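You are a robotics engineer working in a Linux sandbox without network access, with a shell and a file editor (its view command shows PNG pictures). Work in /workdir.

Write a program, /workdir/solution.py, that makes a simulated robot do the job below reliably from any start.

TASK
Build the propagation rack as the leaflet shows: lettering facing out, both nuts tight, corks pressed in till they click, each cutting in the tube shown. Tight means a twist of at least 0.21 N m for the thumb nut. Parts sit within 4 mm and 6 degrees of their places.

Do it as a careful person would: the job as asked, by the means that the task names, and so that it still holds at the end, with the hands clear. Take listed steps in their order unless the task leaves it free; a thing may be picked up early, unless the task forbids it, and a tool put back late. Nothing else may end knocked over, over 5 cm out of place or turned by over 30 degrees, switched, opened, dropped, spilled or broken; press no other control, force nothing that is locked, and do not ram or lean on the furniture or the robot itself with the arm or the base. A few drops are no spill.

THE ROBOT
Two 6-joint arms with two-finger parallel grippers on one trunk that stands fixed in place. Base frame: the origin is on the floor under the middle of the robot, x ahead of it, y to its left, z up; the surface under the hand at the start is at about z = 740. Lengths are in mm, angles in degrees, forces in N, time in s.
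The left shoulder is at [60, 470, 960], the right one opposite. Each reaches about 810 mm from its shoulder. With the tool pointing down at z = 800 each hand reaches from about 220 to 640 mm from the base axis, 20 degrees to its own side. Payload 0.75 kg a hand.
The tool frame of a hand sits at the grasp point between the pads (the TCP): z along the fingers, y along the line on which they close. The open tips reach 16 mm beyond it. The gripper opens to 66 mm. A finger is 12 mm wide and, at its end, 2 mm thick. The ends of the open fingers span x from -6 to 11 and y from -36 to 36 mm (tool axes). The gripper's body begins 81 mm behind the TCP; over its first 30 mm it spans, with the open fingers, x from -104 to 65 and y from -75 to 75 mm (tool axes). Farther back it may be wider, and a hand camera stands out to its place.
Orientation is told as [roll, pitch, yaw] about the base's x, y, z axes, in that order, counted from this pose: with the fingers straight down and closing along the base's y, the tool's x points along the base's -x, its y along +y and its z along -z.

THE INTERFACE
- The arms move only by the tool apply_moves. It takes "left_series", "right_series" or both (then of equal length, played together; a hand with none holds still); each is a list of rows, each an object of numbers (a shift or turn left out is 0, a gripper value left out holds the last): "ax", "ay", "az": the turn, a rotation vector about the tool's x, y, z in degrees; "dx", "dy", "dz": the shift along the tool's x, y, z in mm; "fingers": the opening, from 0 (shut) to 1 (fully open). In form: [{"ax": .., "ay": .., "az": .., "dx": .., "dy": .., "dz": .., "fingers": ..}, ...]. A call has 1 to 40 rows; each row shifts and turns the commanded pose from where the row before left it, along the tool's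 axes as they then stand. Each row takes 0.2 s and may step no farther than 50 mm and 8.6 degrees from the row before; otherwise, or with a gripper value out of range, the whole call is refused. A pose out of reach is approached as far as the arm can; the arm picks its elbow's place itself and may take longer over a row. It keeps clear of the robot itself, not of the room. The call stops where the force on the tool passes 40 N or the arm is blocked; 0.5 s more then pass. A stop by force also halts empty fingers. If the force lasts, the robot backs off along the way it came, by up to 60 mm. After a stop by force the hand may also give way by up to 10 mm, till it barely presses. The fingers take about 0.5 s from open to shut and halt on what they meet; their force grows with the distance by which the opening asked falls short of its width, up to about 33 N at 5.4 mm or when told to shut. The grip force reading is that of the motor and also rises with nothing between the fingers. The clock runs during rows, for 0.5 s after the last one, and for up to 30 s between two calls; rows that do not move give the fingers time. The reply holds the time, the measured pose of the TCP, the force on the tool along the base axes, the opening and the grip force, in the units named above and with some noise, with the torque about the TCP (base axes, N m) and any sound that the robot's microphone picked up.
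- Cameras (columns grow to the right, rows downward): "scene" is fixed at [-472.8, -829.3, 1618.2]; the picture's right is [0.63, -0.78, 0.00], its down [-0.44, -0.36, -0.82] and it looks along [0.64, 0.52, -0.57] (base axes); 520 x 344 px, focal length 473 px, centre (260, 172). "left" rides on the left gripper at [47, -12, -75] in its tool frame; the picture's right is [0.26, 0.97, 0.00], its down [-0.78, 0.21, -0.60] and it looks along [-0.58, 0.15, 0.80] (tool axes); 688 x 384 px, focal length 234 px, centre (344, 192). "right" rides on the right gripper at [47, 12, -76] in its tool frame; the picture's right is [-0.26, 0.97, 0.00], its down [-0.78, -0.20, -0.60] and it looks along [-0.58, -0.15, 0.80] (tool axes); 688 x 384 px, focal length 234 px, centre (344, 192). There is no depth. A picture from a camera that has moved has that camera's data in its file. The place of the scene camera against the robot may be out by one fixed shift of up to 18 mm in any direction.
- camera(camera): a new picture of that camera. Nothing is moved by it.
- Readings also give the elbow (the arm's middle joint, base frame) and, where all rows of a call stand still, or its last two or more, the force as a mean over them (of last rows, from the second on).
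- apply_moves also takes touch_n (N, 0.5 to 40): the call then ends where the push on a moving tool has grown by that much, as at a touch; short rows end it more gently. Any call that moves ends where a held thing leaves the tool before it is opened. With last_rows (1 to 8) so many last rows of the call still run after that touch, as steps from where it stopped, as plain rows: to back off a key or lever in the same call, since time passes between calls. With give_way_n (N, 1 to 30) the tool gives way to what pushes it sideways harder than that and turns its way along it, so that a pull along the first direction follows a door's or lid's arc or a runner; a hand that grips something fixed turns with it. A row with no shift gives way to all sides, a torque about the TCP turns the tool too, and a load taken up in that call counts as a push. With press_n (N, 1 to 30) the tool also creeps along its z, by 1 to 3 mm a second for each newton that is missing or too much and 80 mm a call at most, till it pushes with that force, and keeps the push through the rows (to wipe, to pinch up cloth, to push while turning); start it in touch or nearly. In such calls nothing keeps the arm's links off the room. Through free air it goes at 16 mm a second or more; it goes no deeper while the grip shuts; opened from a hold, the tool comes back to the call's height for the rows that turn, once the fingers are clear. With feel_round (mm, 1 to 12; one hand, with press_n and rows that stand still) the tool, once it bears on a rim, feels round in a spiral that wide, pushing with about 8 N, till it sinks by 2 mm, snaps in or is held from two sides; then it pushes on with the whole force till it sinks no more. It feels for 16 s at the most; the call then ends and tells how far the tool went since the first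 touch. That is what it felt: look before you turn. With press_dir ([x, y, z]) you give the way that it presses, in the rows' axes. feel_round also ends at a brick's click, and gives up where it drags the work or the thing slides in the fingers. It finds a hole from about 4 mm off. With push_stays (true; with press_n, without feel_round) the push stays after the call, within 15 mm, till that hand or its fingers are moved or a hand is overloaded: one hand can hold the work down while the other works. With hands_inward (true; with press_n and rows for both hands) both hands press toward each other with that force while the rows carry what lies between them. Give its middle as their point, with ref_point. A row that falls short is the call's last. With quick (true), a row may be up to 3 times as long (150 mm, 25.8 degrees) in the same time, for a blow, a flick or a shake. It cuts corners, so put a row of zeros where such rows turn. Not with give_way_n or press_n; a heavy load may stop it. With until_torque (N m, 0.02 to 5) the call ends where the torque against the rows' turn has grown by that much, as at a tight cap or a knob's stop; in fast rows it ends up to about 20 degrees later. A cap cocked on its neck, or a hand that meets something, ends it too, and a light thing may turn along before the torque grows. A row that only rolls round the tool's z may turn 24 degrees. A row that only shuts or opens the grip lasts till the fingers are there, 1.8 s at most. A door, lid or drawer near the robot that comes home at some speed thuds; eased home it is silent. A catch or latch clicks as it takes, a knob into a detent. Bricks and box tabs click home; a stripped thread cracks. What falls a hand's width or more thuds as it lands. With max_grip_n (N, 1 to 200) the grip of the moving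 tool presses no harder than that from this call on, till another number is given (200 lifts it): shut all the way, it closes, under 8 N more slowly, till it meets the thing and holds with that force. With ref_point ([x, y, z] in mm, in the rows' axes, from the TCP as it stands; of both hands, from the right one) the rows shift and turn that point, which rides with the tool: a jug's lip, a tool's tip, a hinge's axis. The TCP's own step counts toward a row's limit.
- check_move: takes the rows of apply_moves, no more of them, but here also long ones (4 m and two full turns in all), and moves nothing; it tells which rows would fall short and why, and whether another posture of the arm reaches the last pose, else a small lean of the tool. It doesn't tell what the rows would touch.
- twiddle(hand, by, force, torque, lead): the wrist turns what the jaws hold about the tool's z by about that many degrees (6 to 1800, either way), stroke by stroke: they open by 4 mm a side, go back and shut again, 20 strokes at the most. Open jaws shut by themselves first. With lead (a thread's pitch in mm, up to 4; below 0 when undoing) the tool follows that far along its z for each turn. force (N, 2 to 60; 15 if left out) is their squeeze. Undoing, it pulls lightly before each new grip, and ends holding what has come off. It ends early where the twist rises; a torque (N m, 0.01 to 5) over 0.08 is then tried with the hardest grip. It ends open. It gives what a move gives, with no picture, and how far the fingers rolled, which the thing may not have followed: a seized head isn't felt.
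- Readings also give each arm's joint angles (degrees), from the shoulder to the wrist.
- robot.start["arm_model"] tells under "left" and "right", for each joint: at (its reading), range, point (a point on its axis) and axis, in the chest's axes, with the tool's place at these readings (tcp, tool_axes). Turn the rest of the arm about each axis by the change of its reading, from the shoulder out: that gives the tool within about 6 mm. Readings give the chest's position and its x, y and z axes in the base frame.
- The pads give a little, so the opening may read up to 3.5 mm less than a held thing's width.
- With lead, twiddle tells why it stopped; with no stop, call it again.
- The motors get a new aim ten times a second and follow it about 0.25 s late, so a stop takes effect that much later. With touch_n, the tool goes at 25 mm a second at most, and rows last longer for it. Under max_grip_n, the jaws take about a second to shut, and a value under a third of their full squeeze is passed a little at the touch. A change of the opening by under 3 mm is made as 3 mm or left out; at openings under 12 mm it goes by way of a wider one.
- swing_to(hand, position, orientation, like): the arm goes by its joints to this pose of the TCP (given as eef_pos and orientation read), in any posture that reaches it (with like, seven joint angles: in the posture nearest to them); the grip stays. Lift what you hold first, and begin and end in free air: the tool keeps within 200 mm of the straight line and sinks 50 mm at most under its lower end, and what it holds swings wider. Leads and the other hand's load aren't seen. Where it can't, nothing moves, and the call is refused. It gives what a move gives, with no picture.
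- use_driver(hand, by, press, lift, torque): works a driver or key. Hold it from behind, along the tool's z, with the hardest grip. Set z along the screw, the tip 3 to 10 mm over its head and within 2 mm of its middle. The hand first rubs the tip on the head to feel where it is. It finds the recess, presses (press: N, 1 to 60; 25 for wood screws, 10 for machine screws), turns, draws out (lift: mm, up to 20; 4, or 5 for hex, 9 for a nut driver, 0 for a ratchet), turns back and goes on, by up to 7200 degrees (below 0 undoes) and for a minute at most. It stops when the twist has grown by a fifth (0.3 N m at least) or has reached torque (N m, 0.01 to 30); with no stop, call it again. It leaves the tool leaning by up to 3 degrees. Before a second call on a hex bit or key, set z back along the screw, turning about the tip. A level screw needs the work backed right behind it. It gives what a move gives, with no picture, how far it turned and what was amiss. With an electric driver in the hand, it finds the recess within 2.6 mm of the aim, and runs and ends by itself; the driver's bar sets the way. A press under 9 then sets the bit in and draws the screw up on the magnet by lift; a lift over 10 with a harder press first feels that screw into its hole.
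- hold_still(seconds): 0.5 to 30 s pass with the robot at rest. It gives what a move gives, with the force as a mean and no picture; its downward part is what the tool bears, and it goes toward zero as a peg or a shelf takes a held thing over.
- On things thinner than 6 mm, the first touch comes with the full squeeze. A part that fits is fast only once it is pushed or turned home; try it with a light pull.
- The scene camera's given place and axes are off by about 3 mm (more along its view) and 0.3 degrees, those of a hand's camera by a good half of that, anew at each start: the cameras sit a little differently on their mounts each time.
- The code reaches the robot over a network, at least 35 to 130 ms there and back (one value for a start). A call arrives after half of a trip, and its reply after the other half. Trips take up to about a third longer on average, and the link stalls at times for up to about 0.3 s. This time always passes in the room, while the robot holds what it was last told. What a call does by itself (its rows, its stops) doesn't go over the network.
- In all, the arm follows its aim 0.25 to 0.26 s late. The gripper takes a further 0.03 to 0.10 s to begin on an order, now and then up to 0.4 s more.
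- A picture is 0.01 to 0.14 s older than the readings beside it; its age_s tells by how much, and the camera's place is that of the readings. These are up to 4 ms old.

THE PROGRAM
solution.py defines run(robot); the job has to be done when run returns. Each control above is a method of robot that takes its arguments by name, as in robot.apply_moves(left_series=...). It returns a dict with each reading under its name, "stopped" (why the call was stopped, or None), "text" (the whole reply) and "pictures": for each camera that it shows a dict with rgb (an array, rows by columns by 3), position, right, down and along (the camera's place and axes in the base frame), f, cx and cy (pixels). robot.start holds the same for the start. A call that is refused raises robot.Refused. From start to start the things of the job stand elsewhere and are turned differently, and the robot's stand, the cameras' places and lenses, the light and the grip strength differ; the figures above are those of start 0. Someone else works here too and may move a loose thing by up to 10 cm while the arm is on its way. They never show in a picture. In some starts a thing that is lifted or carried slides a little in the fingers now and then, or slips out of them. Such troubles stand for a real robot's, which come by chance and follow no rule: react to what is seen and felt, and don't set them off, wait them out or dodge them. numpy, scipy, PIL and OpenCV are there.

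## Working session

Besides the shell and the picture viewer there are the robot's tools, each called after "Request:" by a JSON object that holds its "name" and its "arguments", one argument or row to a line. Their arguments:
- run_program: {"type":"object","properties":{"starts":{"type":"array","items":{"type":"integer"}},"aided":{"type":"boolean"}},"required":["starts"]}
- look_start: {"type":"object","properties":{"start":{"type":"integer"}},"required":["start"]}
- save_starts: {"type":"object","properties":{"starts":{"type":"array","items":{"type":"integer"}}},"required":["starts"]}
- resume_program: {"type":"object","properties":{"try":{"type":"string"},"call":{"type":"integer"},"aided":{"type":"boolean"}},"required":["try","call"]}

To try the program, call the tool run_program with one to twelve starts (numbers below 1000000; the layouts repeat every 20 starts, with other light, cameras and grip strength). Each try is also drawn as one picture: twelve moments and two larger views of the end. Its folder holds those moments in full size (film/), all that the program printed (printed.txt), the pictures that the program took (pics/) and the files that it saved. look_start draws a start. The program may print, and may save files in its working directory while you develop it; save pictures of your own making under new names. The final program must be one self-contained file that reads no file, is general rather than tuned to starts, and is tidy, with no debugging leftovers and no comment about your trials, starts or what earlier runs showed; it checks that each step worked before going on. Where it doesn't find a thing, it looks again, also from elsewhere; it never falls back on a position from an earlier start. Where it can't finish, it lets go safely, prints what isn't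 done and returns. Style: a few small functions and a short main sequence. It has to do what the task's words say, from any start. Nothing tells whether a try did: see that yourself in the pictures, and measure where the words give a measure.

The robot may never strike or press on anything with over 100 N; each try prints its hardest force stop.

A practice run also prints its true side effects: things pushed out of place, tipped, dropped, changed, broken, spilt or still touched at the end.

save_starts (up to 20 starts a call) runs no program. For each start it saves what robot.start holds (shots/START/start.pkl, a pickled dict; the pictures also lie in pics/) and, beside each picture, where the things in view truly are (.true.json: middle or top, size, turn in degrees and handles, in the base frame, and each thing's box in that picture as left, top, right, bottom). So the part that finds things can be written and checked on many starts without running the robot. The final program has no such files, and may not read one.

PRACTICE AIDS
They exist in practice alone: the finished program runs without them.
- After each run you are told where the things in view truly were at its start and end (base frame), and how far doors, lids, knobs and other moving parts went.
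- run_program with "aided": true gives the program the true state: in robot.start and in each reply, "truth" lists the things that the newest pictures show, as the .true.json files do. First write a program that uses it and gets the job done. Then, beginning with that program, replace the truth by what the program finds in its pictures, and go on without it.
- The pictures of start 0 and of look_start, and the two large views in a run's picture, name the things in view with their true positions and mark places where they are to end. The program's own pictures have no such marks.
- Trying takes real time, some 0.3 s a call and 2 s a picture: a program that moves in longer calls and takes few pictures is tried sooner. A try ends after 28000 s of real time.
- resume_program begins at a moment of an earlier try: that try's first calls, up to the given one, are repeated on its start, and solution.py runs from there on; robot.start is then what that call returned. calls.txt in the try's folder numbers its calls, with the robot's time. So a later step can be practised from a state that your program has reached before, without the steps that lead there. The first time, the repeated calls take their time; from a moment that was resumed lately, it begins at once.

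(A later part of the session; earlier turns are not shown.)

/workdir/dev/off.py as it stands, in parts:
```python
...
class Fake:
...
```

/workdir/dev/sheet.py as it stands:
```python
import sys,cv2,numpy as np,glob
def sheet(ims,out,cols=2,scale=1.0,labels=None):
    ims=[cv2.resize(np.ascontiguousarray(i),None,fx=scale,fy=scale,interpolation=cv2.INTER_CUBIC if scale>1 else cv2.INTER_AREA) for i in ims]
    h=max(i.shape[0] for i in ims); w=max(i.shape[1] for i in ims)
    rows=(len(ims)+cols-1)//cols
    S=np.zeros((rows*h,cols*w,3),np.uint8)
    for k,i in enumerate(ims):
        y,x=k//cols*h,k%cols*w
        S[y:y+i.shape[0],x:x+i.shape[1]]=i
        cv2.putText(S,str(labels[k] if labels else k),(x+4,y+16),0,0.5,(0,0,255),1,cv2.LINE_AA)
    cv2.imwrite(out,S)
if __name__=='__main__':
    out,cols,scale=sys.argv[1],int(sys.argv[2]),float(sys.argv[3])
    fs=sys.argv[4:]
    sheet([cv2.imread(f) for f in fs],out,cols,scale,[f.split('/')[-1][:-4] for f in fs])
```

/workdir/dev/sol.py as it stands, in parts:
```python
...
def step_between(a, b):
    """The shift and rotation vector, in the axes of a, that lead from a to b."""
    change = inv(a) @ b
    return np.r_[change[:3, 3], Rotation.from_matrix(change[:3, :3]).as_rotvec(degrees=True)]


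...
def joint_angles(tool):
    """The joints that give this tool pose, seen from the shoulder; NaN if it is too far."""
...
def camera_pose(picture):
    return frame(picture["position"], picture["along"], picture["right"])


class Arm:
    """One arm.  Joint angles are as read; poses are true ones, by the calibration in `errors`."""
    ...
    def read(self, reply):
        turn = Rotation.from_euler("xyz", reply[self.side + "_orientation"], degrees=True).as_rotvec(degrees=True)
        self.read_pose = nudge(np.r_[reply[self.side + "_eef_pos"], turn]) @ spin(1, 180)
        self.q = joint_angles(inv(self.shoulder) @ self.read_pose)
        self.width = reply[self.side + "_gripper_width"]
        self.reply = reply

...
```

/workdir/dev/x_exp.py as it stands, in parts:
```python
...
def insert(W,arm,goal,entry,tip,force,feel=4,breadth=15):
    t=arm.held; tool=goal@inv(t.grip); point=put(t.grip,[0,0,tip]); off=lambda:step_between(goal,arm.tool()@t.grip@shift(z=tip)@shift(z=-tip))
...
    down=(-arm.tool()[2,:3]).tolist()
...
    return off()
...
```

```bash
cd /workdir && cat dev/x_exp.py dev/x_1.py dev/rec.py dev/off.py dev/build.py dev/t_find.py dev/t_plan.py
```

```text
def note(*a): say(*[np.round(x,2) if isinstance(x,(float,np.floating)) else x for x in a])
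def txt(arm):
    r=arm.reply; return ' '.join(l for l in r['text'].split('\n') if not re.match(r'(left|right|chest|time)',l))[:400]+' F %s w %.1f t %.0f'%(r.get(arm.side+'_mean force',r[arm.side+'_contact_force']),arm.width,r['time'])
import re
def setup(robot):
    W=World(robot); shots=look_round(W); F=calibrate(W.arms,shots); W.add('leaflet',LEAFLET,leaflet_pose(F))
    T={}
    for n,k,r in REC.log:
        for t in r.get('truth',[]): T[t['name'],tuple(t['centre'])]=t
    W.things+=true_things(T.values())
    for t in W.things:
        if t.shape in LIES_FLAT: t.pose=Fit(t.shape,t.pose,shots[::2],[4,4,3,.3,.3,.7],W.but(t)).pose
    level(W,shots)
    b=[t for t in W.things if t.name=='base'][0]; tb=[t for t in true_things(T.values()) if t.name=='base'][0]; G=b.pose@inv(tb.pose)
    for t in W.things[2:]:
        if t.shape not in LIES_FLAT: t.pose=G@t.pose
        f=refit(t,t.pose,shots,W.things,1.3); t.pose=refit(t,f.pose,shots,W.things,.6).pose
    return W
def true_things(truth):
    out=[]
    def P(t,dz): return shift(*t['centre'])@spin(2,t['yaw'])@shift(z=dz)
    for t in truth:
        n=t['name']; T=None
        if t['tilt']>4: continue
        if n=='rack base': T=Thing('base',BASE,P(t,13.5)); T.pose[2,3]=767
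        if n=='rack rail': T=Thing('rail',RAIL,P(t,-6))
        if n=='name plate':
            T=Thing('plate',PLATE,P(t,-21)); out.append(Thing('ltray',PARTS_TRAY,P(t,-30)@shift(y=80)))
        if n=='rack upright': T=Thing('upright',UPRIGHT,P(t,-33))
        if n=='thumb nut': T=Thing('nut',NUT,P(t,-8))
        if n=='bored cork': T=Thing('cork',STOPPER,P(t,-1))
        if n=='rooting tube': T=Thing('tube',TUBE,P(t,-55))
        if 'cutting' in n: T=Thing(n,CUTTING,P(t,-96)@shift(y=-40.7)@spin(0,-3))
        if T: out.append(T)
    tubes=[t for t in out if t.name=='tube']
    if len(tubes)==4:
        p=tubes[0].pose.copy(); p[:3,3]=np.mean([t.pose[:3,3] for t in tubes],0); out.append(Thing('rtray',PLANT_TRAY,p@shift(0,60,-9)))
    return out
def in_hand(W,arm,shots,spread):
    t=arm.held; tool=arm.tool(); f=Fit(t.shape,tool@t.grip,shots,spread,W.but(t),tool@shift(2,0,8))
    note('  in hand',f.step,f.match,f.seen,'doubt',f.doubt); t.grip=inv(tool)@f.pose
def take(W,thing,hold):
    arm=hold.arm; park(W,arm.other); arm.open_to(66)
    shots=[view(W,arm,put(thing.pose,thing.shape.skin[::3]))]
    go(W,arm,arm.solve(thing.pose@hold.tool@shift(z=-BACK_OFF))); shots.append(Shot(arm))
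    f=refit(thing,thing.pose,shots,W.things,.6); note('take',thing.name,arm.side,'lean',tilt(thing.pose@hold.tool@spin(0,180)),f.step,f.match,f.seen); thing.pose=f.pose; snap('take_'+thing.name,shots,W.but(),put(thing.pose,thing.shape.skin.mean(0)),50)
    tool=thing.pose@hold.tool
    arm.open_to(hold.width+SLACK); arm.approach(tool,tool[:3,2],(14,6,0)); e0=e=step_between(tool,arm.tool())
    arm.shut(GRIPS[thing.shape].force); note('  miss',e[:3],'after',step_between(tool,arm.tool())[:3],txt(arm),arm.reply[arm.side+'_gripper_force'])
    thing.arm,arm.held=arm,thing; thing.grip=shift(-e[0],0,-e[2])@inv(hold.tool); thing.hold=hold
    t=shift(z=LIFT)@arm.tool(); arm.glide(t); note('  lifted',(arm.tool()-t)[:3,3],txt(arm))
def let_go(W,arm):
    t=arm.held; t.pose=arm.tool()@t.grip; t.arm=arm.held=None
    arm.open_to(t.hold.width+SLACK); arm.glide(arm.tool()@shift(z=-BACK_OFF)); arm.open_to(66)
def fetch(W,thing,goal,lift):
    for _ in range(2):
        c,a,p,b=plan(W,thing,goal,lift); take(W,thing,a); arm=a.arm
        if b is None: return arm
        note('relay',p[:3,3]); go(W,arm,arm.solve(shift(z=30)@p@inv(thing.grip)))
        in_hand(W,arm,[Shot(arm)],[1,.5,1,.5,2,.5]); t=p@inv(thing.grip); arm.approach(t,-Z,(10,4,-1.5)); note('  down',step_between(t,arm.tool())); let_go(W,arm)
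def best_goal(W,arm,goal,lift):
    t=arm.held; poses=goal@GRIPS[t.shape].turns; c=rate(arm,poses@inv(t.grip),np.full(len(poses),t.hold.width),lift,W.but(t)); return poses[c.argmin()]
def line_up(W,arm,goal_of,hosts,height,tip):
    t=arm.held; turn=inv(goal_of())@best_goal(W,arm,goal_of(),height); go(W,arm,arm.solve(shift(z=height)@goal_of()@turn@inv(t.grip)))
    pts=put(goal_of(),np.vstack([ring(10,tip+height-10,6),ring(10,tip+height+10,6)]))
    s=view(W,arm.other,pts,[Shot(arm)]); shots=[Shot(arm)]+([s] if s else [])
    for h in hosts:
        f=refit(h,h.pose,shots,W.things,.5); note('  host',h.name,f.step,f.match,f.seen); h.pose=f.pose
    for sh in shots:
        h=hosts[0]; f=Fit(h.shape,h.pose,[sh],[.8,.8,.8,.1,.1,.1],W.but(h),shift(*pts.mean(0))); note('  anchor',f.step,f.match,f.seen)
        sh.pose=h.pose@inv(f.pose)@sh.pose; sh.eye=sh.pose[:3,3]
    in_hand(W,arm,shots,[1.5,1,1.5,.7,2,.7]); snap('up_'+t.name,shots,W.but(),pts.mean(0))
    return goal_of()@turn
def insert(W,arm,goal,entry,tip,force,feel=4,breadth=15):
    t=arm.held; tool=goal@inv(t.grip); point=put(t.grip,[0,0,tip]); off=lambda:step_between(goal,arm.tool()@t.grip@shift(z=tip)@shift(z=-tip))
    arm.approach(shift(z=entry)@tool,-Z,(10,7,5,3,1.5),point,breadth); note('  above',off())
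    down=(-arm.tool()[2,:3]).tolist()
    arm.send([{}]*5,press_n=force,feel_round=feel,press_dir=down); note('  felt',off(),txt(arm)); shots=[Shot(arm),Shot(arm.other)]; snap('felt_'+t.name,shots,W.but(),put(goal,[0,0,tip+entry]))
    return off()
def check(W,t,arm):
    shots=[Shot(arm),Shot(arm.other)]; f=refit(t,t.pose,shots,W.things,.6); t.pose=f.pose; note('  check',f.step,f.match,f.seen); return f
def run(robot):
    W=setup(robot); N=lambda n:[t for t in W.things if t.name==n]; base=N('base')[0]
    g=lambda:base.pose@shift(0,-36,-16)
    arm=fetch(W,N('plate')[0],g(),30); goal=line_up(W,arm,g,[base],36,0); insert(W,arm,goal,16,0,12,3,40); let_go(W,arm); check(W,N('plate')[0],arm); park(W,arm.other)
    note('plate at',step_between(base.pose,N('plate')[0].pose))
    for u,x in zip(sorted(N('upright'),key=lambda t:-t.pose[1,3]),STUDS):
        g=lambda:base.pose@shift(x,12,0)
        arm=fetch(W,u,g(),35); goal=line_up(W,arm,g,[base],35,-15); insert(W,arm,goal,15,-15,15); let_go(W,arm); check(W,u,arm); park(W,arm.other)
        note('upright at',step_between(base.pose,u.pose))
    ups=N('upright'); rail=N('rail')[0]
    def g():
        a,b=[put(u.pose,[0,0,80]) for u in ups]; p=frame((a+b)/2,Z,b-a); p[2,3]=base.pose[2,3]+60; return p
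    arm=fetch(W,rail,g(),38); goal=line_up(W,arm,g,ups,42,0); insert(W,arm,goal,22,0,12,3,145); let_go(W,arm); check(W,rail,arm); park(W,arm.other)
    note('rail at',step_between(base.pose,rail.pose))
    pickle.dump([(t.name,t.pose) for t in W.things]+[(a.side,a.errors,a.cast) for a in W.arms],open('state.pkl','wb'))
import pickle,time as _time,traceback,os,sys
np.set_printoptions(precision=2,suppress=True,linewidth=190)
cv2.setNumThreads(1)
def say(*a):
    with open('out.txt','a') as f: print(*a,file=f)
class Recorder:
    def __init__(s,robot):
        s._r=robot; s.start=robot.start; s.Refused=robot.Refused; s.log=[('start',{},s.slim(robot.start))]; s.calls=0
    def slim(s,r):
        return {k:({c:{a:b for a,b in p.items() if a!='rgb'} for c,p in v.items()} if k=='pictures' else v) for k,v in r.items()}
    def __getattr__(s,name):
        f=getattr(s._r,name)
        def call(**k):
            s.calls+=1
            try: r=f(**k)
            except s.Refused as e:
                s.log.append((name,k,str(e))); say('REFUSED',name,str(e)[:300]); raise
            s.log.append((name,k,s.slim(r))); return r
        return call
def recorded(run):
    def outer(robot):
        global REC
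        REC=Recorder(robot); t=_time.process_time()
        try: run(REC)
        except BaseException:
            say(traceback.format_exc()); print(traceback.format_exc()[-600:])
        finally:
            say('cpu',round(_time.process_time()-t,1),'calls',REC.calls); pickle.dump(REC.log,open('rec.pkl','wb'))
    return outer
def overlay(shot,things,at,mm,px=330):
    r=min(mm*shot.f/norm(at-shot.eye)*1.2,340); s=px/2/r; x,y=shot.pixels(at)
    M=np.array([[s,0,px/2-s*x],[0,s,px/2-s*y]]); im=cv2.warpAffine(shot.rgb[:,:,::-1].copy(),M,(px,px),flags=cv2.INTER_CUBIC)
    im=(255*(im/max(np.percentile(im,99),1)).clip(0,1)**.65).astype('u1')
    for t in things:
        p=t.pose_in(shot); c=edge_clues(t.shape,p,p,shot,in_sight([o for o in things if o is not t],shot),3)
        if c:
            for u,a in zip(c[4],c[5]):
                u=M@np.r_[u,1]; a=a[::-1]*[1,-1]*2
                if abs(u).max()<999: cv2.line(im,tuple(((u-a)*16).astype(int)),tuple(((u+a)*16).astype(int)),(255,255,0) if t.arm else (255,0,255),1,cv2.LINE_AA,4)
    return im[::-1,::-1]
SNAPS=[0]
def snap(tag,shots,things,at,mm=40):
    SNAPS[0]+=1; os.makedirs('snap',exist_ok=True)
    cv2.imwrite('snap/%03d_%s.png'%(SNAPS[0],tag.replace(' ','_')),np.hstack([overlay(s,things,at,mm) for s in shots]))
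"""Offline helpers: load recorded runs as Shots."""
import sys,glob,pickle,time,os
sys.path.insert(0,'/workdir/dev')
from sol import *
import sol
from sheet import sheet
np.set_printoptions(precision=2,suppress=True,linewidth=190)
cv2.setNumThreads(1)
class Fake:
    class Refused(Exception): pass
    def __init__(s,run):
        s.log=pickle.load(open(run+'/rec.pkl','rb')); s.start=s.log[0][2]
        s.files=sorted([f for f in glob.glob(run+'/pics/*.png') if not os.path.basename(f).startswith('000_')],key=lambda f:int(os.path.basename(f).split('_')[0]))
    def camera(s,camera): return s.now
def load(run,limit=9999):
    R=Fake(run); arms=[Arm(R,s) for s in('left','right')]; arms[0].other,arms[1].other=arms[1],arms[0]
    shots=[];truth={}
    for name,k,r in R.log:
        if isinstance(r,str): continue
        for t in r.get('truth',[]): truth[t['name'],tuple(t['centre'])]=t
        if name=='camera':
            if len(shots)>=limit: break
            r['pictures'][k['camera']]['rgb']=cv2.imread(R.files[len(shots)])[:,:,::-1].copy(); R.now=r
            shots.append(Shot(arms[k['camera']=='right']))
        elif 'left_eef_pos' in r:
            for a in arms: a.read(r)
    for a in arms: balance_white(a,shots[:24])
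    return arms,shots,list(truth.values())
def survey(s): return glob.glob(f'/workdir/runs/00[89]_start{s}')[0]
def calibrated(s):
    arms,shots,truth=load(survey(s)); E=pickle.load(open(survey(s)+'/cal.pkl','rb'))
    for a,e in zip(arms,E): a.errors=e
    for h in shots: h.locate()
    return arms,shots,truth
def true_things(truth):
    """standing things from the truth"""
    out=[]
    def P(t,dz): return shift(*t['centre'])@spin(2,t['yaw'])@shift(z=dz)
    for t in truth:
        n=t['name']; T=None
        if t['tilt']>4: continue
        if n=='rack base': T=Thing('base',BASE,P(t,13.5)); T.pose[2,3]=767
        if n=='rack rail': T=Thing('rail',RAIL,P(t,-6))
        if n=='name plate':
            T=Thing('plate',PLATE,P(t,-21)); out.append(Thing('ltray',PARTS_TRAY,P(t,-30)@shift(y=80)))
        if n=='rack upright': T=Thing('upright',UPRIGHT,P(t,-33))
        if n=='thumb nut': T=Thing('nut',NUT,P(t,-8))
        if n=='bored cork': T=Thing('cork',STOPPER,P(t,-1))
        if n=='rooting tube': T=Thing('tube',TUBE,P(t,-55))
        if 'cutting' in n: T=Thing(n,CUTTING,P(t,-96)@shift(y=-40.7)@spin(0,-3))
        if T: out.append(T)
    tubes=[t for t in out if t.name=='tube']
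    if len(tubes)==4:
        p=tubes[0].pose.copy(); p[:3,3]=np.mean([t.pose[:3,3] for t in tubes],0); out.append(Thing('rtray',PLANT_TRAY,p@shift(0,60,-9)))
    return out
def overlay(shot,things,s=3,box=None,gamma=.7,hide=True):
    im=cv2.resize((255*(shot.rgb[:,:,::-1]/max(np.percentile(shot.rgb,99),1)).clip(0,1)**gamma).astype('u1'),None,fx=s,fy=s,interpolation=cv2.INTER_CUBIC)
    for t in things:
        p=t.pose_in(shot); c=edge_clues(t.shape,p,p,shot,in_sight([o for o in things if o is not t and hide],shot),3)
        if c:
            for u,a in zip(c[4],c[5]):
                u=(u+.5)*s-.5; a=a[::-1]*[1,-1]*2
                cv2.line(im,tuple(((u-a)*16).astype(int)),tuple(((u+a)*16).astype(int)),(255,0,255),1,cv2.LINE_AA,4)
    if box is not None:
        (x,y),r=box; im=cv2.getRectSubPix(im,(int(2*r*s),int(2*r*s)),(float(x*s),float(y*s)))
    return im
def crop(shot,things,at,mm,px=300):
    r=min(mm*shot.f/norm(at-shot.eye)*1.2,340); return cv2.resize(overlay(shot,things,px/2/r,(shot.pixels(at),r)),(px,px))[::-1,::-1]
def gauged(s):
    arms,shots,truth=calibrated(s); f=survey(s)+'/gauge.pkl'
    if not os.path.exists(f):
        things=true_things(truth); A=[];B=[]
        for t in things:
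            if t.name in('base','rail','ltray','rtray'):
                r=Fit(t.shape,t.pose,shots[::2],[4,4,3,.3,.3,.7],[o for o in things if o is not t])
                P=ring(30,0,4); A.append(put(r.pose,P)); B.append(put(t.pose,P))
        A,B=np.vstack(A),np.vstack(B); R=Rotation.align_vectors(B-B.mean(0),A-A.mean(0))[0].as_matrix(); G=np.eye(4); G[:3,:3]=R; G[:3,3]=B.mean(0)-R@A.mean(0)
        pickle.dump(G,open(f,'wb')); c=shift(400,0,750); print(s,'gauge',step_between(c,G@c),'res',norm(put(G,A)-B,axis=1).max().round(1))
    G=pickle.load(open(f,'rb'))
    for a in arms: a.errors[0]=step_between(a.shoulder,G@a.shoulder@nudge(a.errors[0]))
    for h in shots: h.locate()
    return arms,shots,truth
"""build.py [dev-script]: joins src/*.py into solution.py; with a dev script, appends the recorder and that script."""
import glob,sys,os
os.chdir('/workdir')
text=''.join(open(f).read() for f in sorted(glob.glob('src/*.py'))).rstrip()+'\n'
open('dev/sol.py','w').write(text)
if len(sys.argv)>1:
    text+='\n\n'+open('dev/rec.py').read()
    for f in sys.argv[1:]:
        if f!='-': text+='\n'+open(f).read()
    text+='\nrun=recorded(run)\n'
open('solution.py','w').write(text)
print(text.count('\n'),'lines')
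from off import *
sol.note=lambda *a:LOG.append(a)
NAMES={'base':'rack base','rail':'rack rail','plate':'name plate','upright':'rack upright','nut':'thumb nut','cork':'bored cork','cutting':'cutting'}
for s in map(int,sys.argv[1:]):
    arms,shots,truth=gauged(s); shots=shots[:24]; world=[]; LOG=[]; T=[]
    tt=true_things(truth)
    for name,shape,n in(('rail',RAIL,1),('base',BASE,1),('ltray',PARTS_TRAY,1),('rtray',PLANT_TRAY,1),('upright',UPRIGHT,2),('nut',NUT,2),('cork',STOPPER,4),('cutting',CUTTING,4)):
        t=time.process_time(); th=[Thing(name,shape) for _ in range(n)]; world+=th
        known=[x for x in tt if x.shape is shape and shape in(UPRIGHT,CUTTING)]
        for a,b in zip(th,known):
            f=refit(a,b.pose,shots,world); a.pose=f.pose
        if th[len(known):]: search(th[len(known):],shots,world)
        T.append(time.process_time()-t)
    print('START',s,np.array(T).round(1),'missing',[t.name for t in world if t.pose is None])
    line=''
    for name,p,ti,m,seen,al in LOG:
        d=min([norm(p[:2]-t['centre'][:2]) for t in truth if NAMES.get(name,'?') in t['name']]+[99])
        if name in('upright','cutting') or ti>3 or m<ENOUGH[[t for t in world if t.name==name][0].shape]+.15 or (d>2 and name not in('cork','ltray','rtray')): print('  ',name,p.round(0),'tilt',round(ti),'m',round(m,2),'seen',round(seen),'d',round(d,1),np.sort(al)[::-1][:3])
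    pickle.dump([(t.name,t.pose) for t in world],open(survey(s)+'/found.pkl','wb'))
from off import *
def world_of(s):
    arms,shots,truth=load(survey(s),0) if 0 else (None,None,None)
    R=Fake(survey(s)); W=World(R); T={}
    for n,k,r in R.log:
        if not isinstance(r,str):
            for t in r.get('truth',[]): T[t['name'],tuple(t['centre'])]=t
    found=pickle.load(open(survey(s)+'/found.pkl','rb'))
    tt=true_things(T.values()); W.things+=[t for t in tt if t.name in('base','rail','plate','tube','ltray','rtray')]
    for n,p in found:
        if p is not None and n in('upright','nut','cork','cutting'): W.add(n,dict(upright=UPRIGHT,nut=NUT,cork=STOPPER,cutting=CUTTING)[n],p)
    return W
if __name__=='__main__':
  print({[k for k,v in vars(sol).items() if v is s][0]:len(g.poses) for s,g in GRIPS.items()})
  for s in map(int,sys.argv[1:]):
    W=world_of(s); B=[t for t in W.things if t.name=='base'][0].pose; line=''; t0=time.process_time()
    for name,goals,lift in(('plate',[(0,-36,-10)],30),('upright',[(x,12,0) for x in STUDS],35),('rail',[(0,12,60)],38),('nut',[(x,12,72) for x in STUDS],28),
        ('tube',[(x,12,-13) for x in SOCKETS],100),('cork',[(x,12,97) for x in SOCKETS],28),('cutting',[(x,12,-11) for x in SOCKETS],135)):
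        line+=' '+name[:3]
        for t,g in zip([t for t in W.things if t.name==name],goals):
            c,a,p,b=plan(W,t,B@shift(*g),lift)
            line+=' %s%s%s'%('*' if tilt(t.pose)>30 else '','X' if a is None else a.arm.side[0]+('' if b is None else ('_' if p[2,3]<770 else '^')+b.arm.side[0]),'%.0f'%c if a else '')
            t.pose=B@shift(*g)
    print(s,line,'%.0fs'%(time.process_time()-t0),flush=True)
```

View /workdir/start0/pics/000_scene.png

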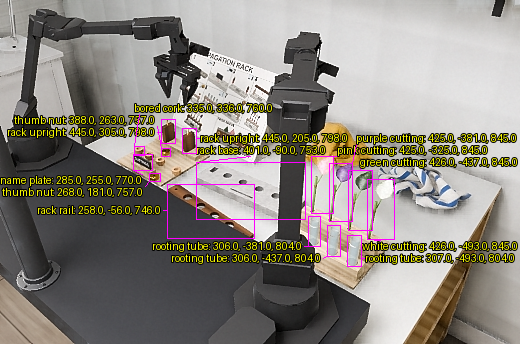

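```bash
cd /workdir && ls runs | tail -8; ls runs/015_start7 runs/015_start7/snap; cat runs/015_start7/out.txt | cut -c1-260
```

```text
012_start7
013_start0
013_start27
013_start45
014_start0
014_start7
015_start0
015_start7
runs/015_start7:
calls.txt
film
film.png
out.txt
pics
printed.txt
rec.pkl
snap
solution.py

runs/015_start7/snap:
001_take_plate.png
002_up_plate.png
003_felt_plate.png
004_take_upright.png
005_up_upright.png
006_felt_upright.png
007_take_upright.png
008_take_upright.png
009_up_upright.png
010_felt_upright.png
take plate left lean 15.03 [ 0.4  -0.11  0.65  0.2   0.01  0.24] 0.87 94.01
    stop 14 [ 2.57 -1.42  1.42] 0.05
    stop 6 [-2.51 -0.41 -1.04] 0.37
    stop 0 [-1.46  1.52 -0.54] -0.2
  miss [ 1.62 -1.45  0.1 ] after [ 0.38 -0.25  0.27]  F [-0.12, 0.67, 5.17] w 3.7 t 103 33.2
  lifted [ 3.06 -1.51 -0.33]  F [0.0, 0.8, -6.1] w 3.7 t 105
  host base [-0.5  -0.38  0.3  -0.08 -0.19 -0.21] 0.8 269.32
  anchor [ 0.04  0.14 -0.19 -0.    0.    0.03] 0.84 103.5
  anchor [ 0.03 -0.49  0.    0.02  0.   -0.01] 0.78 165.09
  in hand [-0.38 -0.25 -1.36 -0.37 -0.17  0.12] 0.88 131.2 doubt [0.11 0.17 0.26 0.23 0.27 0.29]
    stop 10 [-0.3  -1.66 -1.13] -0.23
    stop 7 [-2.25  1.02 -3.37] 0.41
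    stop 5 [ 0.44  0.65 -2.31] 0.18
    stop 3 [-0.08  1.09 -0.5 ] 0.13
    stop 1.5 [ 1.4  -1.05 -0.33] -0.05
  above [ 1.02  1.3  17.18  0.28  0.02  0.05]
  felt [ 1.73  0.1   0.57  1.11 -1.9   0.31] the left tool went since the first touch: [-2.4, 1.8, -16.3] stopped in row 5 (left hand): it sank and bears again, or is held from two sides; the commanded pose is now the measured one F [1.51, -3.63, 8.54] w 3.7 t
  check [-0.41  0.54 -0.47 -0.07  1.47 -0.56] 0.89 104.7
plate at [  0.79 -35.38 -15.91   1.04  -0.43  -0.24]
take upright left lean 0.28 [ 0.61  0.12  0.08 -0.15 -0.73  0.16] 0.81 139.92
    stop 14 [ 1.81 -0.84  0.89] -0.02
    stop 6 [-0.12 -0.08  0.25] -0.01
    stop 0 [-0.04  0.07 -0.04] -0.01
  miss [ 0.07 -0.04  0.04] after [ 0.57 -0.14  0.34]  F [0.42, -0.73, 4.31] w 42.9 t 151 33.0
  lifted [ 0.35 -0.75 -0.49]  F [-0.7, 0.5, -5.9] w 42.9 t 153
  host base [ 0.14  0.46 -0.31  0.03  0.13  0.16] 0.78 388.61
  anchor [-0.32 -0.01 -0.25 -0.01  0.01  0.02] 0.75 195.9
  anchor [ 0.01 -0.1   0.18 -0.01 -0.02 -0.01] 0.83 194.22
  in hand [-0.29  1.02 -0.88 -0.03  0.11 -0.08] 0.78 222.38 doubt [0.14 0.07 0.2  0.17 0.17 0.35]
    stop 10 [ 0.83  0.79 -0.73] 0.08
    stop 7 [1.22 0.69 0.07] 0.08
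    stop 5 [ 0.18  0.9  -0.22] 0.08
    stop 3 [-2.28 -1.15 -1.21] -0.22
    stop 1.5 [-1.02 -1.56 -0.33] -0.22
  above [ 1.47 -0.99 16.17 -0.32 -0.42  0.22]
  felt [ 2.06  1.39 -0.25  0.26 -0.84 -0.17] the left tool went since the first touch: [-0.2, -0.3, -0.1] F [-1.74, 1.58, 9.92] w 42.9 t 187
  check [-1.05 -0.99  0.11  0.23  0.26  0.18] 0.8 189.19
upright at [-144.12   12.53   -0.16    0.49   -0.58    0.01]
take upright left lean 14.99 [-0.27 -0.13  0.57  0.04 -0.28 -0.39] 0.82 158.3
    stop 14 [ 0.52 -0.07  0.92] -0.13
    stop 6 [-0.06 -0.38  0.07] -0.03
    stop 0 [ 0.54  0.61 -0.32] -0.03
  miss [0.5  0.55 0.46] after [0.69 0.75 0.92]  F [3.08, -3.8, 5.6] w 42.9 t 209 32.6
  lifted [-0.12 -0.74  0.34]  F [-0.6, 0.6, -6.3] w 42.9 t 211
relay [307.93 -32.74 755.  ]
  in hand [-0.86 -0.45 -0.02 -0.07  0.12 -0.02] 0.59 118.23 doubt [0.22 0.15 0.38 0.3  0.24 0.33]
    stop 10 [ 0.77 -0.57  2.11] -0.15
    stop 4 [ 0.13  0.75 -0.44] -0.1
    stop -1.5 [0.02 0.26 0.46] -0.08
  down [-0.21 -0.25  1.03  0.02  0.06 -0.07]
take upright right lean 15.06 [-1.13 -0.17  0.67 -0.19 -0.37  0.21] 0.84 184.05
    stop 14 [-0.84  2.81  5.37] -0.27
    stop 6 [-0.79  0.93  0.67] -0.08
    stop 0 [-1.03 -0.1  -0.34] -0.18
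  miss [-1.08 -0.07  0.07] after [-0.72  0.19  0.18]  F [-3.8, -6.72, 2.69] w 42.9 t 254 33.1
  lifted [0.65 2.37 5.48]  F [0.1, -1.4, -4.7] w 42.9 t 256
  host base [ 0.07 -0.11 -0.03  0.1   0.14  0.03] 0.81 333.0
  anchor [-0.08 -0.37  0.34 -0.01  0.   -0.01] 0.83 183.32
  anchor [ 0.06  0.2  -0.03 -0.   -0.01 -0.  ] 0.78 149.31
  in hand [ 1.53  1.84  0.44 -0.21 -0.    0.26] 0.75 203.52 doubt [0.1  0.12 0.2  0.24 0.22 0.29]
    stop 10 [0.48 3.35 2.92] -0.4
    stop 7 [0.2  1.24 1.45] -0.2
    stop 5 [-0.63 -0.02 -0.23] -0.27
    stop 3 [-0.65 -0.03 -0.23] -0.27
    stop 1.5 [0.   0.62 0.46] 0.35
  above [ 0.72  0.16 16.96 -0.14  0.18 -0.35]
  felt [-4.68 -0.01  0.17 -0.88 -0.35 -0.34] the right tool went since the first touch: [-1.0, -6.0, -14.6] stopped in row 5 (right hand): it sank and bears again, or is held from two sides; the commanded pose is now the measured one F [-0.35, 0.66, 9.94] w 42
  check [ 3.82 -1.28 -0.73  0.24  0.83  0.03] 0.84 147.01
REFUSED apply_moves row 1 steps farther than a row can; nothing moved
Traceback (most recent call last):
  File "solution.py", line 1189, in outer
    try: run(REC)
         ~~~^^^^^
  File "solution.py", line 1300, in run
    arm=fetch(W,u,g(),35); goal=line_up(W,arm,g,[base],35,-15); insert(W,arm,goal,15,-15,15); let_go(W,arm); check(W,u,arm); park(W,arm.other)
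                                                                                                                             ~~~~^^^^^^^^^^^^^
  File "solution.py", line 786, in park
    go(world, arm, goal)
    ~~^^^^^^^^^^^^^^^^^^
  File "solution.py", line 779, in go
    if arm.travel(*route(arm, goal, world.but()), pace=0.6 if arm.held else 0.9):
       ~~~~~~~~~~^^^^^^^^^^^^^^^^^^^^^^^^^^^^^^^^^^^^^^^^^^^^^^^^^^^^^^^^^^^^^^^
  File "solution.py", line 418, in travel
    return self.send(rows + [{}])
           ~~~~~~~~~^^^^^^^^^^^^^
  File "solution.py", line 389, in send
    self.read(self.robot.apply_moves(**{self.side + "_series": rows[first:first + 40]}, **options))
              ~~~~~~~~~~~~~~~~~~~~~~^^^^^^^^^^^^^^^^^^^^^^^^^^^^^^^^^^^^^^^^^^^^^^^^^^^^^^^^^^^^^^
  File "solution.py", line 1180, in call
    try: r=f(**k)
           ~^^^^^
Refused: row 1 steps farther than a row can; nothing moved

cpu 14.8 calls 165
```

```bash
cd /workdir && export OMP_NUM_THREADS=1 OPENBLAS_NUM_THREADS=1 && cat > /tmp/a.py <<'E'
import sys; sys.path.insert(0,'/workdir/dev')
from off import *
for run in ('runs/015_start7','runs/015_start0'):
    R=Fake(run); arms={s:Arm(R,s) for s in('left','right')}
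    last={}
    for i,(name,k,r) in enumerate(R.log):
        if isinstance(r,str): continue
        if name=='camera':
            a=arms[k['camera']]; p=camera_pose(r['pictures'][k['camera']])@inv(a.mount)
            d=step_between(a.read_pose,p)
            if norm(d[:3])>.3: print(run,i,k['camera'],d,[kk for kk in r if kk!='pictures'][:3])
        elif 'left_eef_pos' in r:
            s=k.get('hand') or ('left' if 'left_series' in k else 'right')
            arms[s].read(r)
E
python3 /tmp/a.py
```

```text
runs/015_start7 7 left [ 0.77 -0.64 -0.33 -0.06  0.03 -0.06] ['stopped', 'text', 'taken']
runs/015_start7 9 left [ 0.2  -0.43 -0.08 -0.08  0.05 -0.02] ['stopped', 'text', 'taken']
runs/015_start7 11 left [ 0.61 -0.47 -0.61 -0.07 -0.   -0.09] ['stopped', 'text', 'taken']
runs/015_start7 13 left [ 0.48 -1.33 -0.42 -0.04 -0.01 -0.05] ['stopped', 'text', 'taken']
runs/015_start7 15 left [ 0.03 -1.29 -0.45 -0.05 -0.02 -0.11] ['stopped', 'text', 'taken']
runs/015_start7 17 left [ 0.64 -0.84 -0.44 -0.08 -0.01 -0.03] ['stopped', 'text', 'taken']
runs/015_start7 19 left [ 0.27 -0.22 -0.48 -0.03  0.02 -0.11] ['stopped', 'text', 'taken']
runs/015_start7 21 left [ 0.03  0.14 -0.36 -0.05  0.02 -0.09] ['stopped', 'text', 'taken']
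runs/015_start7 23 left [ 0.22 -0.07 -0.25 -0.04 -0.01 -0.09] ['stopped', 'text', 'taken']
runs/015_start7 25 left [-0.31 -0.71  0.08 -0.03 -0.01 -0.1 ] ['stopped', 'text', 'taken']
runs/015_start7 27 left [-0.63 -0.43 -0.08 -0.07 -0.01 -0.06] ['stopped', 'text', 'taken']
runs/015_start7 30 right [ 0.09  0.03 -0.36  0.   -0.01  0.06] ['stopped', 'text', 'taken']
runs/015_start7 32 right [-2.27  0.91  0.1  -0.03  0.04  0.01] ['stopped', 'text', 'taken']
runs/015_start7 34 right [-0.13 -0.03 -0.84 -0.01  0.04  0.07] ['stopped', 'text', 'taken']
runs/015_start7 36 right [-1.74  1.11  0.31 -0.02  0.07  0.04] ['stopped', 'text', 'taken']
runs/015_start7 38 right [-3.49 -0.6  -0.02 -0.07  0.07  0.03] ['stopped', 'text', 'taken']
runs/015_start7 40 right [-3.52 -0.98  0.09 -0.05 -0.01 -0.01] ['stopped', 'text', 'taken']
runs/015_start7 42 right [-1.93  1.31 -0.13  0.03  0.01  0.03] ['stopped', 'text', 'taken']
runs/015_start7 44 right [-0.6   0.56 -0.22  0.    0.    0.05] ['stopped', 'text', 'taken']
runs/015_start7 46 right [-0.45  0.07 -0.79  0.01  0.02  0.04] ['stopped', 'text', 'taken']
runs/015_start7 48 right [-0.21 -0.07 -0.84  0.04 -0.01  0.01] ['stopped', 'text', 'taken']
runs/015_start7 50 right [-0.74 -2.16 -0.14 -0.03 -0.03  0.  ] ['stopped', 'text', 'taken']
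runs/015_start7 52 right [-0.71 -1.84 -0.72 -0.04  0.03  0.01] ['stopped', 'text', 'taken']
runs/015_start7 56 left [ 0.15 -0.33 -0.06  0.01  0.02 -0.02] ['stopped', 'text', 'taken']
runs/015_start7 58 left [ 0.4  -0.85 -0.61 -0.1  -0.04 -0.07] ['stopped', 'text', 'taken']
runs/015_start7 66 left [ 0.62 -0.99 -0.3  -0.12  0.01 -0.03] ['stopped', 'text', 'taken']
runs/015_start7 68 right [-0.81  0.65 -1.43 -0.03  0.02  0.01] ['stopped', 'text', 'taken']
runs/015_start7 69 left [ 0.03 -0.72 -0.41 -0.17 -0.03  0.  ] ['stopped', 'text', 'taken']
runs/015_start7 76 left [ 0.61 -0.47 -0.32 -0.06 -0.03 -0.06] ['stopped', 'text', 'taken']
runs/015_start7 77 right [ 0.72  0.29  0.26  0.14  0.22 -0.11] ['stopped', 'text', 'taken']
runs/015_start7 81 left [ 0.67 -0.99 -0.77 -0.11 -0.01 -0.09] ['stopped', 'text', 'taken']
runs/015_start7 82 right [ 0.72  0.29  0.26  0.12  0.21 -0.09] ['stopped', 'text', 'taken']
runs/015_start7 87 left [ 0.57 -0.44 -0.49 -0.04 -0.   -0.09] ['stopped', 'text', 'taken']
runs/015_start7 89 left [ 0.66 -0.86 -0.13 -0.07 -0.04 -0.08] ['stopped', 'text', 'taken']
runs/015_start7 97 left [ 0.83 -0.78 -0.38 -0.05 -0.04 -0.02] ['stopped', 'text', 'taken']
runs/015_start7 99 right [-0.72  0.83 -0.44 -0.07 -0.02  0.02] ['stopped', 'text', 'taken']
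runs/015_start7 100 left [ 0.4  -0.07 -0.72 -0.1  -0.09 -0.04] ['stopped', 'text', 'taken']
runs/015_start7 107 left [ 0.66 -0.91 -0.47 -0.09  0.02 -0.04] ['stopped', 'text', 'taken']
runs/015_start7 108 right [-2.72  2.09 -0.48 -0.22 -0.22 -0.04] ['stopped', 'text', 'taken']
runs/015_start7 112 left [ 0.71 -0.69 -0.45 -0.02 -0.05 -0.08] ['stopped', 'text', 'taken']
runs/015_start7 113 right [-2.76  2.25 -0.31 -0.23 -0.22 -0.06] ['stopped', 'text', 'taken']
runs/015_start7 118 left [ 0.54 -1.03 -0.16 -0.08 -0.03 -0.12] ['stopped', 'text', 'taken']
runs/015_start7 120 left [ 0.57 -0.79 -0.2  -0.05 -0.02 -0.06] ['stopped', 'text', 'taken']
runs/015_start7 128 left [-0.04 -1.27 -0.37 -0.09  0.05 -0.06] ['stopped', 'text', 'taken']
runs/015_start7 138 right [-1.13  1.08 -0.17  0.02  0.01  0.04] ['stopped', 'text', 'taken']
runs/015_start7 140 right [-3.14 -1.5  -0.72  0.    0.01  0.06] ['stopped', 'text', 'taken']
runs/015_start7 148 right [-2.36  0.96 -0.26 -0.02  0.09  0.03] ['stopped', 'text', 'taken']
runs/015_start7 150 left [ 0.43 -0.29 -0.58  0.01 -0.01 -0.03] ['stopped', 'text', 'taken']
runs/015_start7 151 right [-1.58  1.38  0.76 -0.17  0.16  0.09] ['stopped', 'text', 'taken']
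runs/015_start7 158 right [-2.49  1.06  0.08 -0.04  0.04  0.05] ['stopped', 'text', 'taken']
runs/015_start7 159 left [ 0.8   0.38  0.69 -0.18  0.06 -0.01] ['stopped', 'text', 'taken']
runs/015_start7 163 right [-2.07  1.12 -0.16 -0.02 -0.02  0.06] ['stopped', 'text', 'taken']
runs/015_start7 164 left [ 0.08  0.15  0.59 -0.15 -0.02 -0.04] ['stopped', 'text', 'taken']
runs/015_start0 5 left [ 0.06  0.43  0.08 -0.    0.02 -0.01] ['stopped', 'text', 'taken']
runs/015_start0 7 left [ 0.13  1.18  0.06  0.04  0.   -0.05] ['stopped', 'text', 'taken']
runs/015_start0 9 left [ 0.28  0.4   0.09 -0.06  0.05  0.02] ['stopped', 'text', 'taken']
runs/015_start0 11 left [ 0.14  1.03 -0.09  0.01 -0.09  0.  ] ['stopped', 'text', 'taken']
runs/015_start0 13 left [ 1.14  1.3  -0.33  0.04 -0.07 -0.01] ['stopped', 'text', 'taken']
runs/015_start0 15 left [ 1.2   1.11  0.04  0.04 -0.06 -0.05] ['stopped', 'text', 'taken']
runs/015_start0 17 left [ 0.4   1.22  0.19  0.03 -0.08  0.02] ['stopped', 'text', 'taken']
runs/015_start0 19 left [-0.01  0.7   0.06  0.02 -0.07 -0.03] ['stopped', 'text', 'taken']
runs/015_start0 21 left [ 0.18  0.29  0.08 -0.01 -0.02  0.01] ['stopped', 'text', 'taken']
runs/015_start0 23 left [ 0.31  0.65  0.04 -0.02  0.01  0.  ] ['stopped', 'text', 'taken']
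runs/015_start0 25 left [ 1.18  0.16 -0.32 -0.07 -0.02  0.04] ['stopped', 'text', 'taken']
runs/015_start0 27 left [ 0.91 -0.16 -0.02 -0.05 -0.07  0.06] ['stopped', 'text', 'taken']
runs/015_start0 30 right [ 0.11  0.16  0.32  0.02 -0.04  0.04] ['stopped', 'text', 'taken']
runs/015_start0 32 right [ 0.43 -2.58  0.17 -0.09 -0.05  0.09] ['stopped', 'text', 'taken']
runs/015_start0 34 right [-0.08  0.13  0.37  0.   -0.05  0.05] ['stopped', 'text', 'taken']
runs/015_start0 36 right [-0.05 -2.14  0.46 -0.08 -0.06  0.12] ['stopped', 'text', 'taken']
runs/015_start0 38 right [ 2.26 -2.83  0.15 -0.07 -0.08  0.04] ['stopped', 'text', 'taken']
runs/015_start0 40 right [ 2.83 -2.33  0.62  0.   -0.15  0.09] ['stopped', 'text', 'taken']
runs/015_start0 42 right [ 0.33 -2.35  1.12 -0.13 -0.02  0.1 ] ['stopped', 'text', 'taken']
runs/015_start0 44 right [-0.28 -1.3   0.38 -0.09 -0.04  0.07] ['stopped', 'text', 'taken']
runs/015_start0 46 right [ 0.03 -0.5   1.13 -0.02 -0.03  0.04] ['stopped', 'text', 'taken']
runs/015_start0 50 right [ 2.32  0.89  0.11  0.05 -0.03  0.  ] ['stopped', 'text', 'taken']
runs/015_start0 52 right [ 2.21  0.69  0.68 -0.01 -0.03 -0.01] ['stopped', 'text', 'taken']
runs/015_start0 57 left [ 0.05  0.67 -0.11  0.08  0.01 -0.01] ['stopped', 'text', 'taken']
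runs/015_start0 59 left [ 0.58  1.37  0.18  0.09 -0.08  0.01] ['stopped', 'text', 'taken']
runs/015_start0 67 left [ 0.19  1.39  0.21 -0.01 -0.1  -0.02] ['stopped', 'text', 'taken']
runs/015_start0 69 right [ 0.19 -2.73  0.04 -0.13 -0.01  0.06] ['stopped', 'text', 'taken']
runs/015_start0 70 left [-0.7   1.22  0.38 -0.03 -0.19  0.01] ['stopped', 'text', 'taken']
runs/015_start0 77 left [ 0.63  1.61  0.25  0.01 -0.04 -0.08] ['stopped', 'text', 'taken']
runs/015_start0 78 right [-1.68 -3.98  1.07  0.03 -0.12 -0.26] ['stopped', 'text', 'taken']
runs/015_start0 82 left [ 0.62  1.41  0.25  0.01 -0.06  0.01] ['stopped', 'text', 'taken']
runs/015_start0 83 right [-1.78 -3.93  1.36  0.02 -0.11 -0.3 ] ['stopped', 'text', 'taken']
runs/015_start0 88 left [ 0.23  1.27  0.    0.08 -0.05  0.01] ['stopped', 'text', 'taken']
runs/015_start0 90 left [-0.18  1.13  0.12  0.03 -0.11  0.02] ['stopped', 'text', 'taken']
runs/015_start0 98 left [-0.07  1.11 -0.06  0.02 -0.04  0.04] ['stopped', 'text', 'taken']
runs/015_start0 100 right [ 0.49 -2.22  1.51 -0.12 -0.03  0.11] ['stopped', 'text', 'taken']
runs/015_start0 101 left [-0.46  1.23  0.09 -0.03 -0.11  0.06] ['stopped', 'text', 'taken']
runs/015_start0 108 left [ 0.47  1.32 -0.04  0.1  -0.01 -0.07] ['stopped', 'text', 'taken']
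runs/015_start0 109 right [-0.99 -3.65  2.77 -0.01 -0.18  0.35] ['stopped', 'text', 'taken']
runs/015_start0 113 left [-0.12  1.5  -0.04  0.06 -0.11  0.01] ['stopped', 'text', 'taken']
runs/015_start0 114 right [-1.02 -3.75  3.    0.   -0.17  0.37] ['stopped', 'text', 'taken']
runs/015_start0 119 left [ 0.42  1.17 -0.02  0.05 -0.01 -0.04] ['stopped', 'text', 'taken']
runs/015_start0 121 left [ 0.05  0.59  0.13 -0.03 -0.01 -0.01] ['stopped', 'text', 'taken']
runs/015_start0 130 left [ 0.69  1.4   0.3  -0.01 -0.06 -0.06] ['stopped', 'text', 'taken']
runs/015_start0 140 right [-0.15 -2.43  0.24 -0.08 -0.13  0.08] ['stopped', 'text', 'taken']
runs/015_start0 142 right [ 0.16  0.07  0.37 -0.07 -0.02  0.04] ['stopped', 'text', 'taken']
runs/015_start0 150 right [ 2.2   0.75  0.38  0.03 -0.1   0.05] ['stopped', 'text', 'taken']
runs/015_start0 152 left [ 0.13  0.97  0.38 -0.03 -0.04 -0.03] ['stopped', 'text', 'taken']
runs/015_start0 153 right [ 1.41  0.21  1.8   0.18 -0.21 -0.02] ['stopped', 'text', 'taken']
runs/015_start0 160 right [ 2.6   0.35 -0.14  0.04 -0.1   0.07] ['stopped', 'text', 'taken']
runs/015_start0 161 left [-1.5   1.54  1.42 -0.03 -0.28 -0.25] ['stopped', 'text', 'taken']
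runs/015_start0 165 right [ 2.28  0.4  -0.07 -0.02 -0.07  0.01] ['stopped', 'text', 'taken']
runs/015_start0 166 left [-1.47  1.69  1.67 -0.03 -0.28 -0.26] ['stopped', 'text', 'taken']
runs/015_start0 173 right [ 0.91 -0.06  1.87 -0.06  0.02  0.03] ['stopped', 'text', 'taken']
```

```bash
cd /workdir && export OMP_NUM_THREADS=1 OPENBLAS_NUM_THREADS=1 && cat > /tmp/a.py <<'E'
import sys; sys.path.insert(0,'/workdir/dev')
from off import *
run='runs/015_start7'
R=Fake(run); arms={s:Arm(R,s) for s in('left','right')}
for i,(name,k,r) in list(enumerate(R.log))[94:116]:
    if name=='camera':
        a=arms[k['camera']]; p=camera_pose(r['pictures'][k['camera']])@inv(a.mount)
        print(i,'cam',k['camera'],p[:3,3],joint_angles(inv(a.shoulder)@p),r['taken'],r['pictures'][k['camera']].get('age_s'))
    else:
        for a in arms.values(): a.read(r)
        print(i,name,[x for x in k if 'series' in x],r['time'],arms['left'].read_pose[:3,3],arms['right'].read_pose[:3,3],arms['right'].q)
E
python3 /tmp/a.py
```

```text
94 apply_moves ['left_series'] 150.6 [445.  302.3 817.7] [ 286.  -405.5 1073.7] [ 15.68 -22.46 109.93   0.27  94.01  14.19]
95 apply_moves ['left_series'] 152.8 [445.  301.6 867.3] [ 285.8 -405.6 1073.7] [ 15.67 -22.5  109.96   0.27  94.02  14.18]
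96 apply_moves ['left_series'] 158.9 [414.8  82.1 854.4] [ 285.5 -405.7 1073.6] [ 15.64 -22.49 109.98   0.29  94.09  14.16]
97 cam left [414.07  82.99 854.75] [-47.5   39.62  69.6   -0.16  69.58  46.03]  0.037
98 apply_moves ['right_series'] 162.9 [415.1  81.9 854.8] [341.8  -5.9 915. ] [59.4  22.94 91.54 -3.08 36.15 28.8 ]
99 cam right [341.76  -5.1  915.86] [59.43 22.97 91.33 -3.01 36.28 28.79]  0.051
100 cam left [414.75  82.52 855.11] [-47.47  39.71  69.37  -0.16  69.66  46.03]  0.048
101 apply_moves ['left_series'] 164.4 [414.1  83.  843.9] [341.9  -5.6 915.2] [59.38 22.92 91.57 -3.   36.   28.71]
102 apply_moves ['left_series'] 165.3 [414.5  82.9 841.7] [342.   -5.4 915.3] [59.39 22.96 91.49 -3.   36.04 28.71]
103 apply_moves ['left_series'] 166.3 [413.6  83.1 839.4] [342.2  -5.5 915.6] [59.36 22.93 91.47 -2.97 36.09 28.66]
104 apply_moves ['left_series'] 167.3 [411.9  81.5 836.4] [342.2  -5.4 915.7] [59.36 22.94 91.43 -2.97 36.12 28.67]
105 apply_moves ['left_series'] 168.2 [412.8  81.1 835.8] [342.3  -5.2 915.8] [59.37 22.97 91.36 -2.97 36.16 28.67]
106 apply_moves ['left_series'] 186.6 [414.6  80.8 819.4] [342.6  -3.9 916.3] [59.42 23.07 91.18 -3.02 36.02 28.7 ]
107 cam left [413.72  81.53 819.84] [-47.49  42.22  71.95  -0.58  64.09  46.31]  0.022
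108 cam right [342.59  -3.23 917.05] [59.44 23.13 90.9  -2.93 36.29 28.66]  0.021
109 apply_moves ['left_series'] 188.6 [414.6  80.9 819.5] [342.7  -3.8 916.3] [59.41 23.09 91.14 -3.01 36.04 28.69]
110 apply_moves ['left_series'] 190.8 [415.6  82.7 869.6] [342.7  -3.7 916.2] [59.42 23.11 91.13 -3.02 36.03 28.7 ]
111 apply_moves ['left_series'] 191.9 [415.7  82.2 871.4] [342.7  -3.7 916.2] [59.4  23.11 91.13 -2.92 36.03 28.52]
112 cam left [415.05  82.97 871.81] [-47.26  37.95  69.25  -0.6   70.72  46.53]  0.035
113 cam right [342.58  -3.01 916.95] [59.45 23.17 90.86 -2.93 36.3  28.66]  0.034
114 apply_moves ['right_series'] 195.9 [416.5  81.7 872.6] [ 284.8 -403.4 1073.1] [ 16.14 -22.79 110.31   0.4   93.62  14.56]
115 apply_moves ['left_series'] 198.1 [416.8  81.7 873.1] [ 284.5 -403.6 1072.9] [ 16.09 -22.8  110.35   0.42  93.68  14.52]
```

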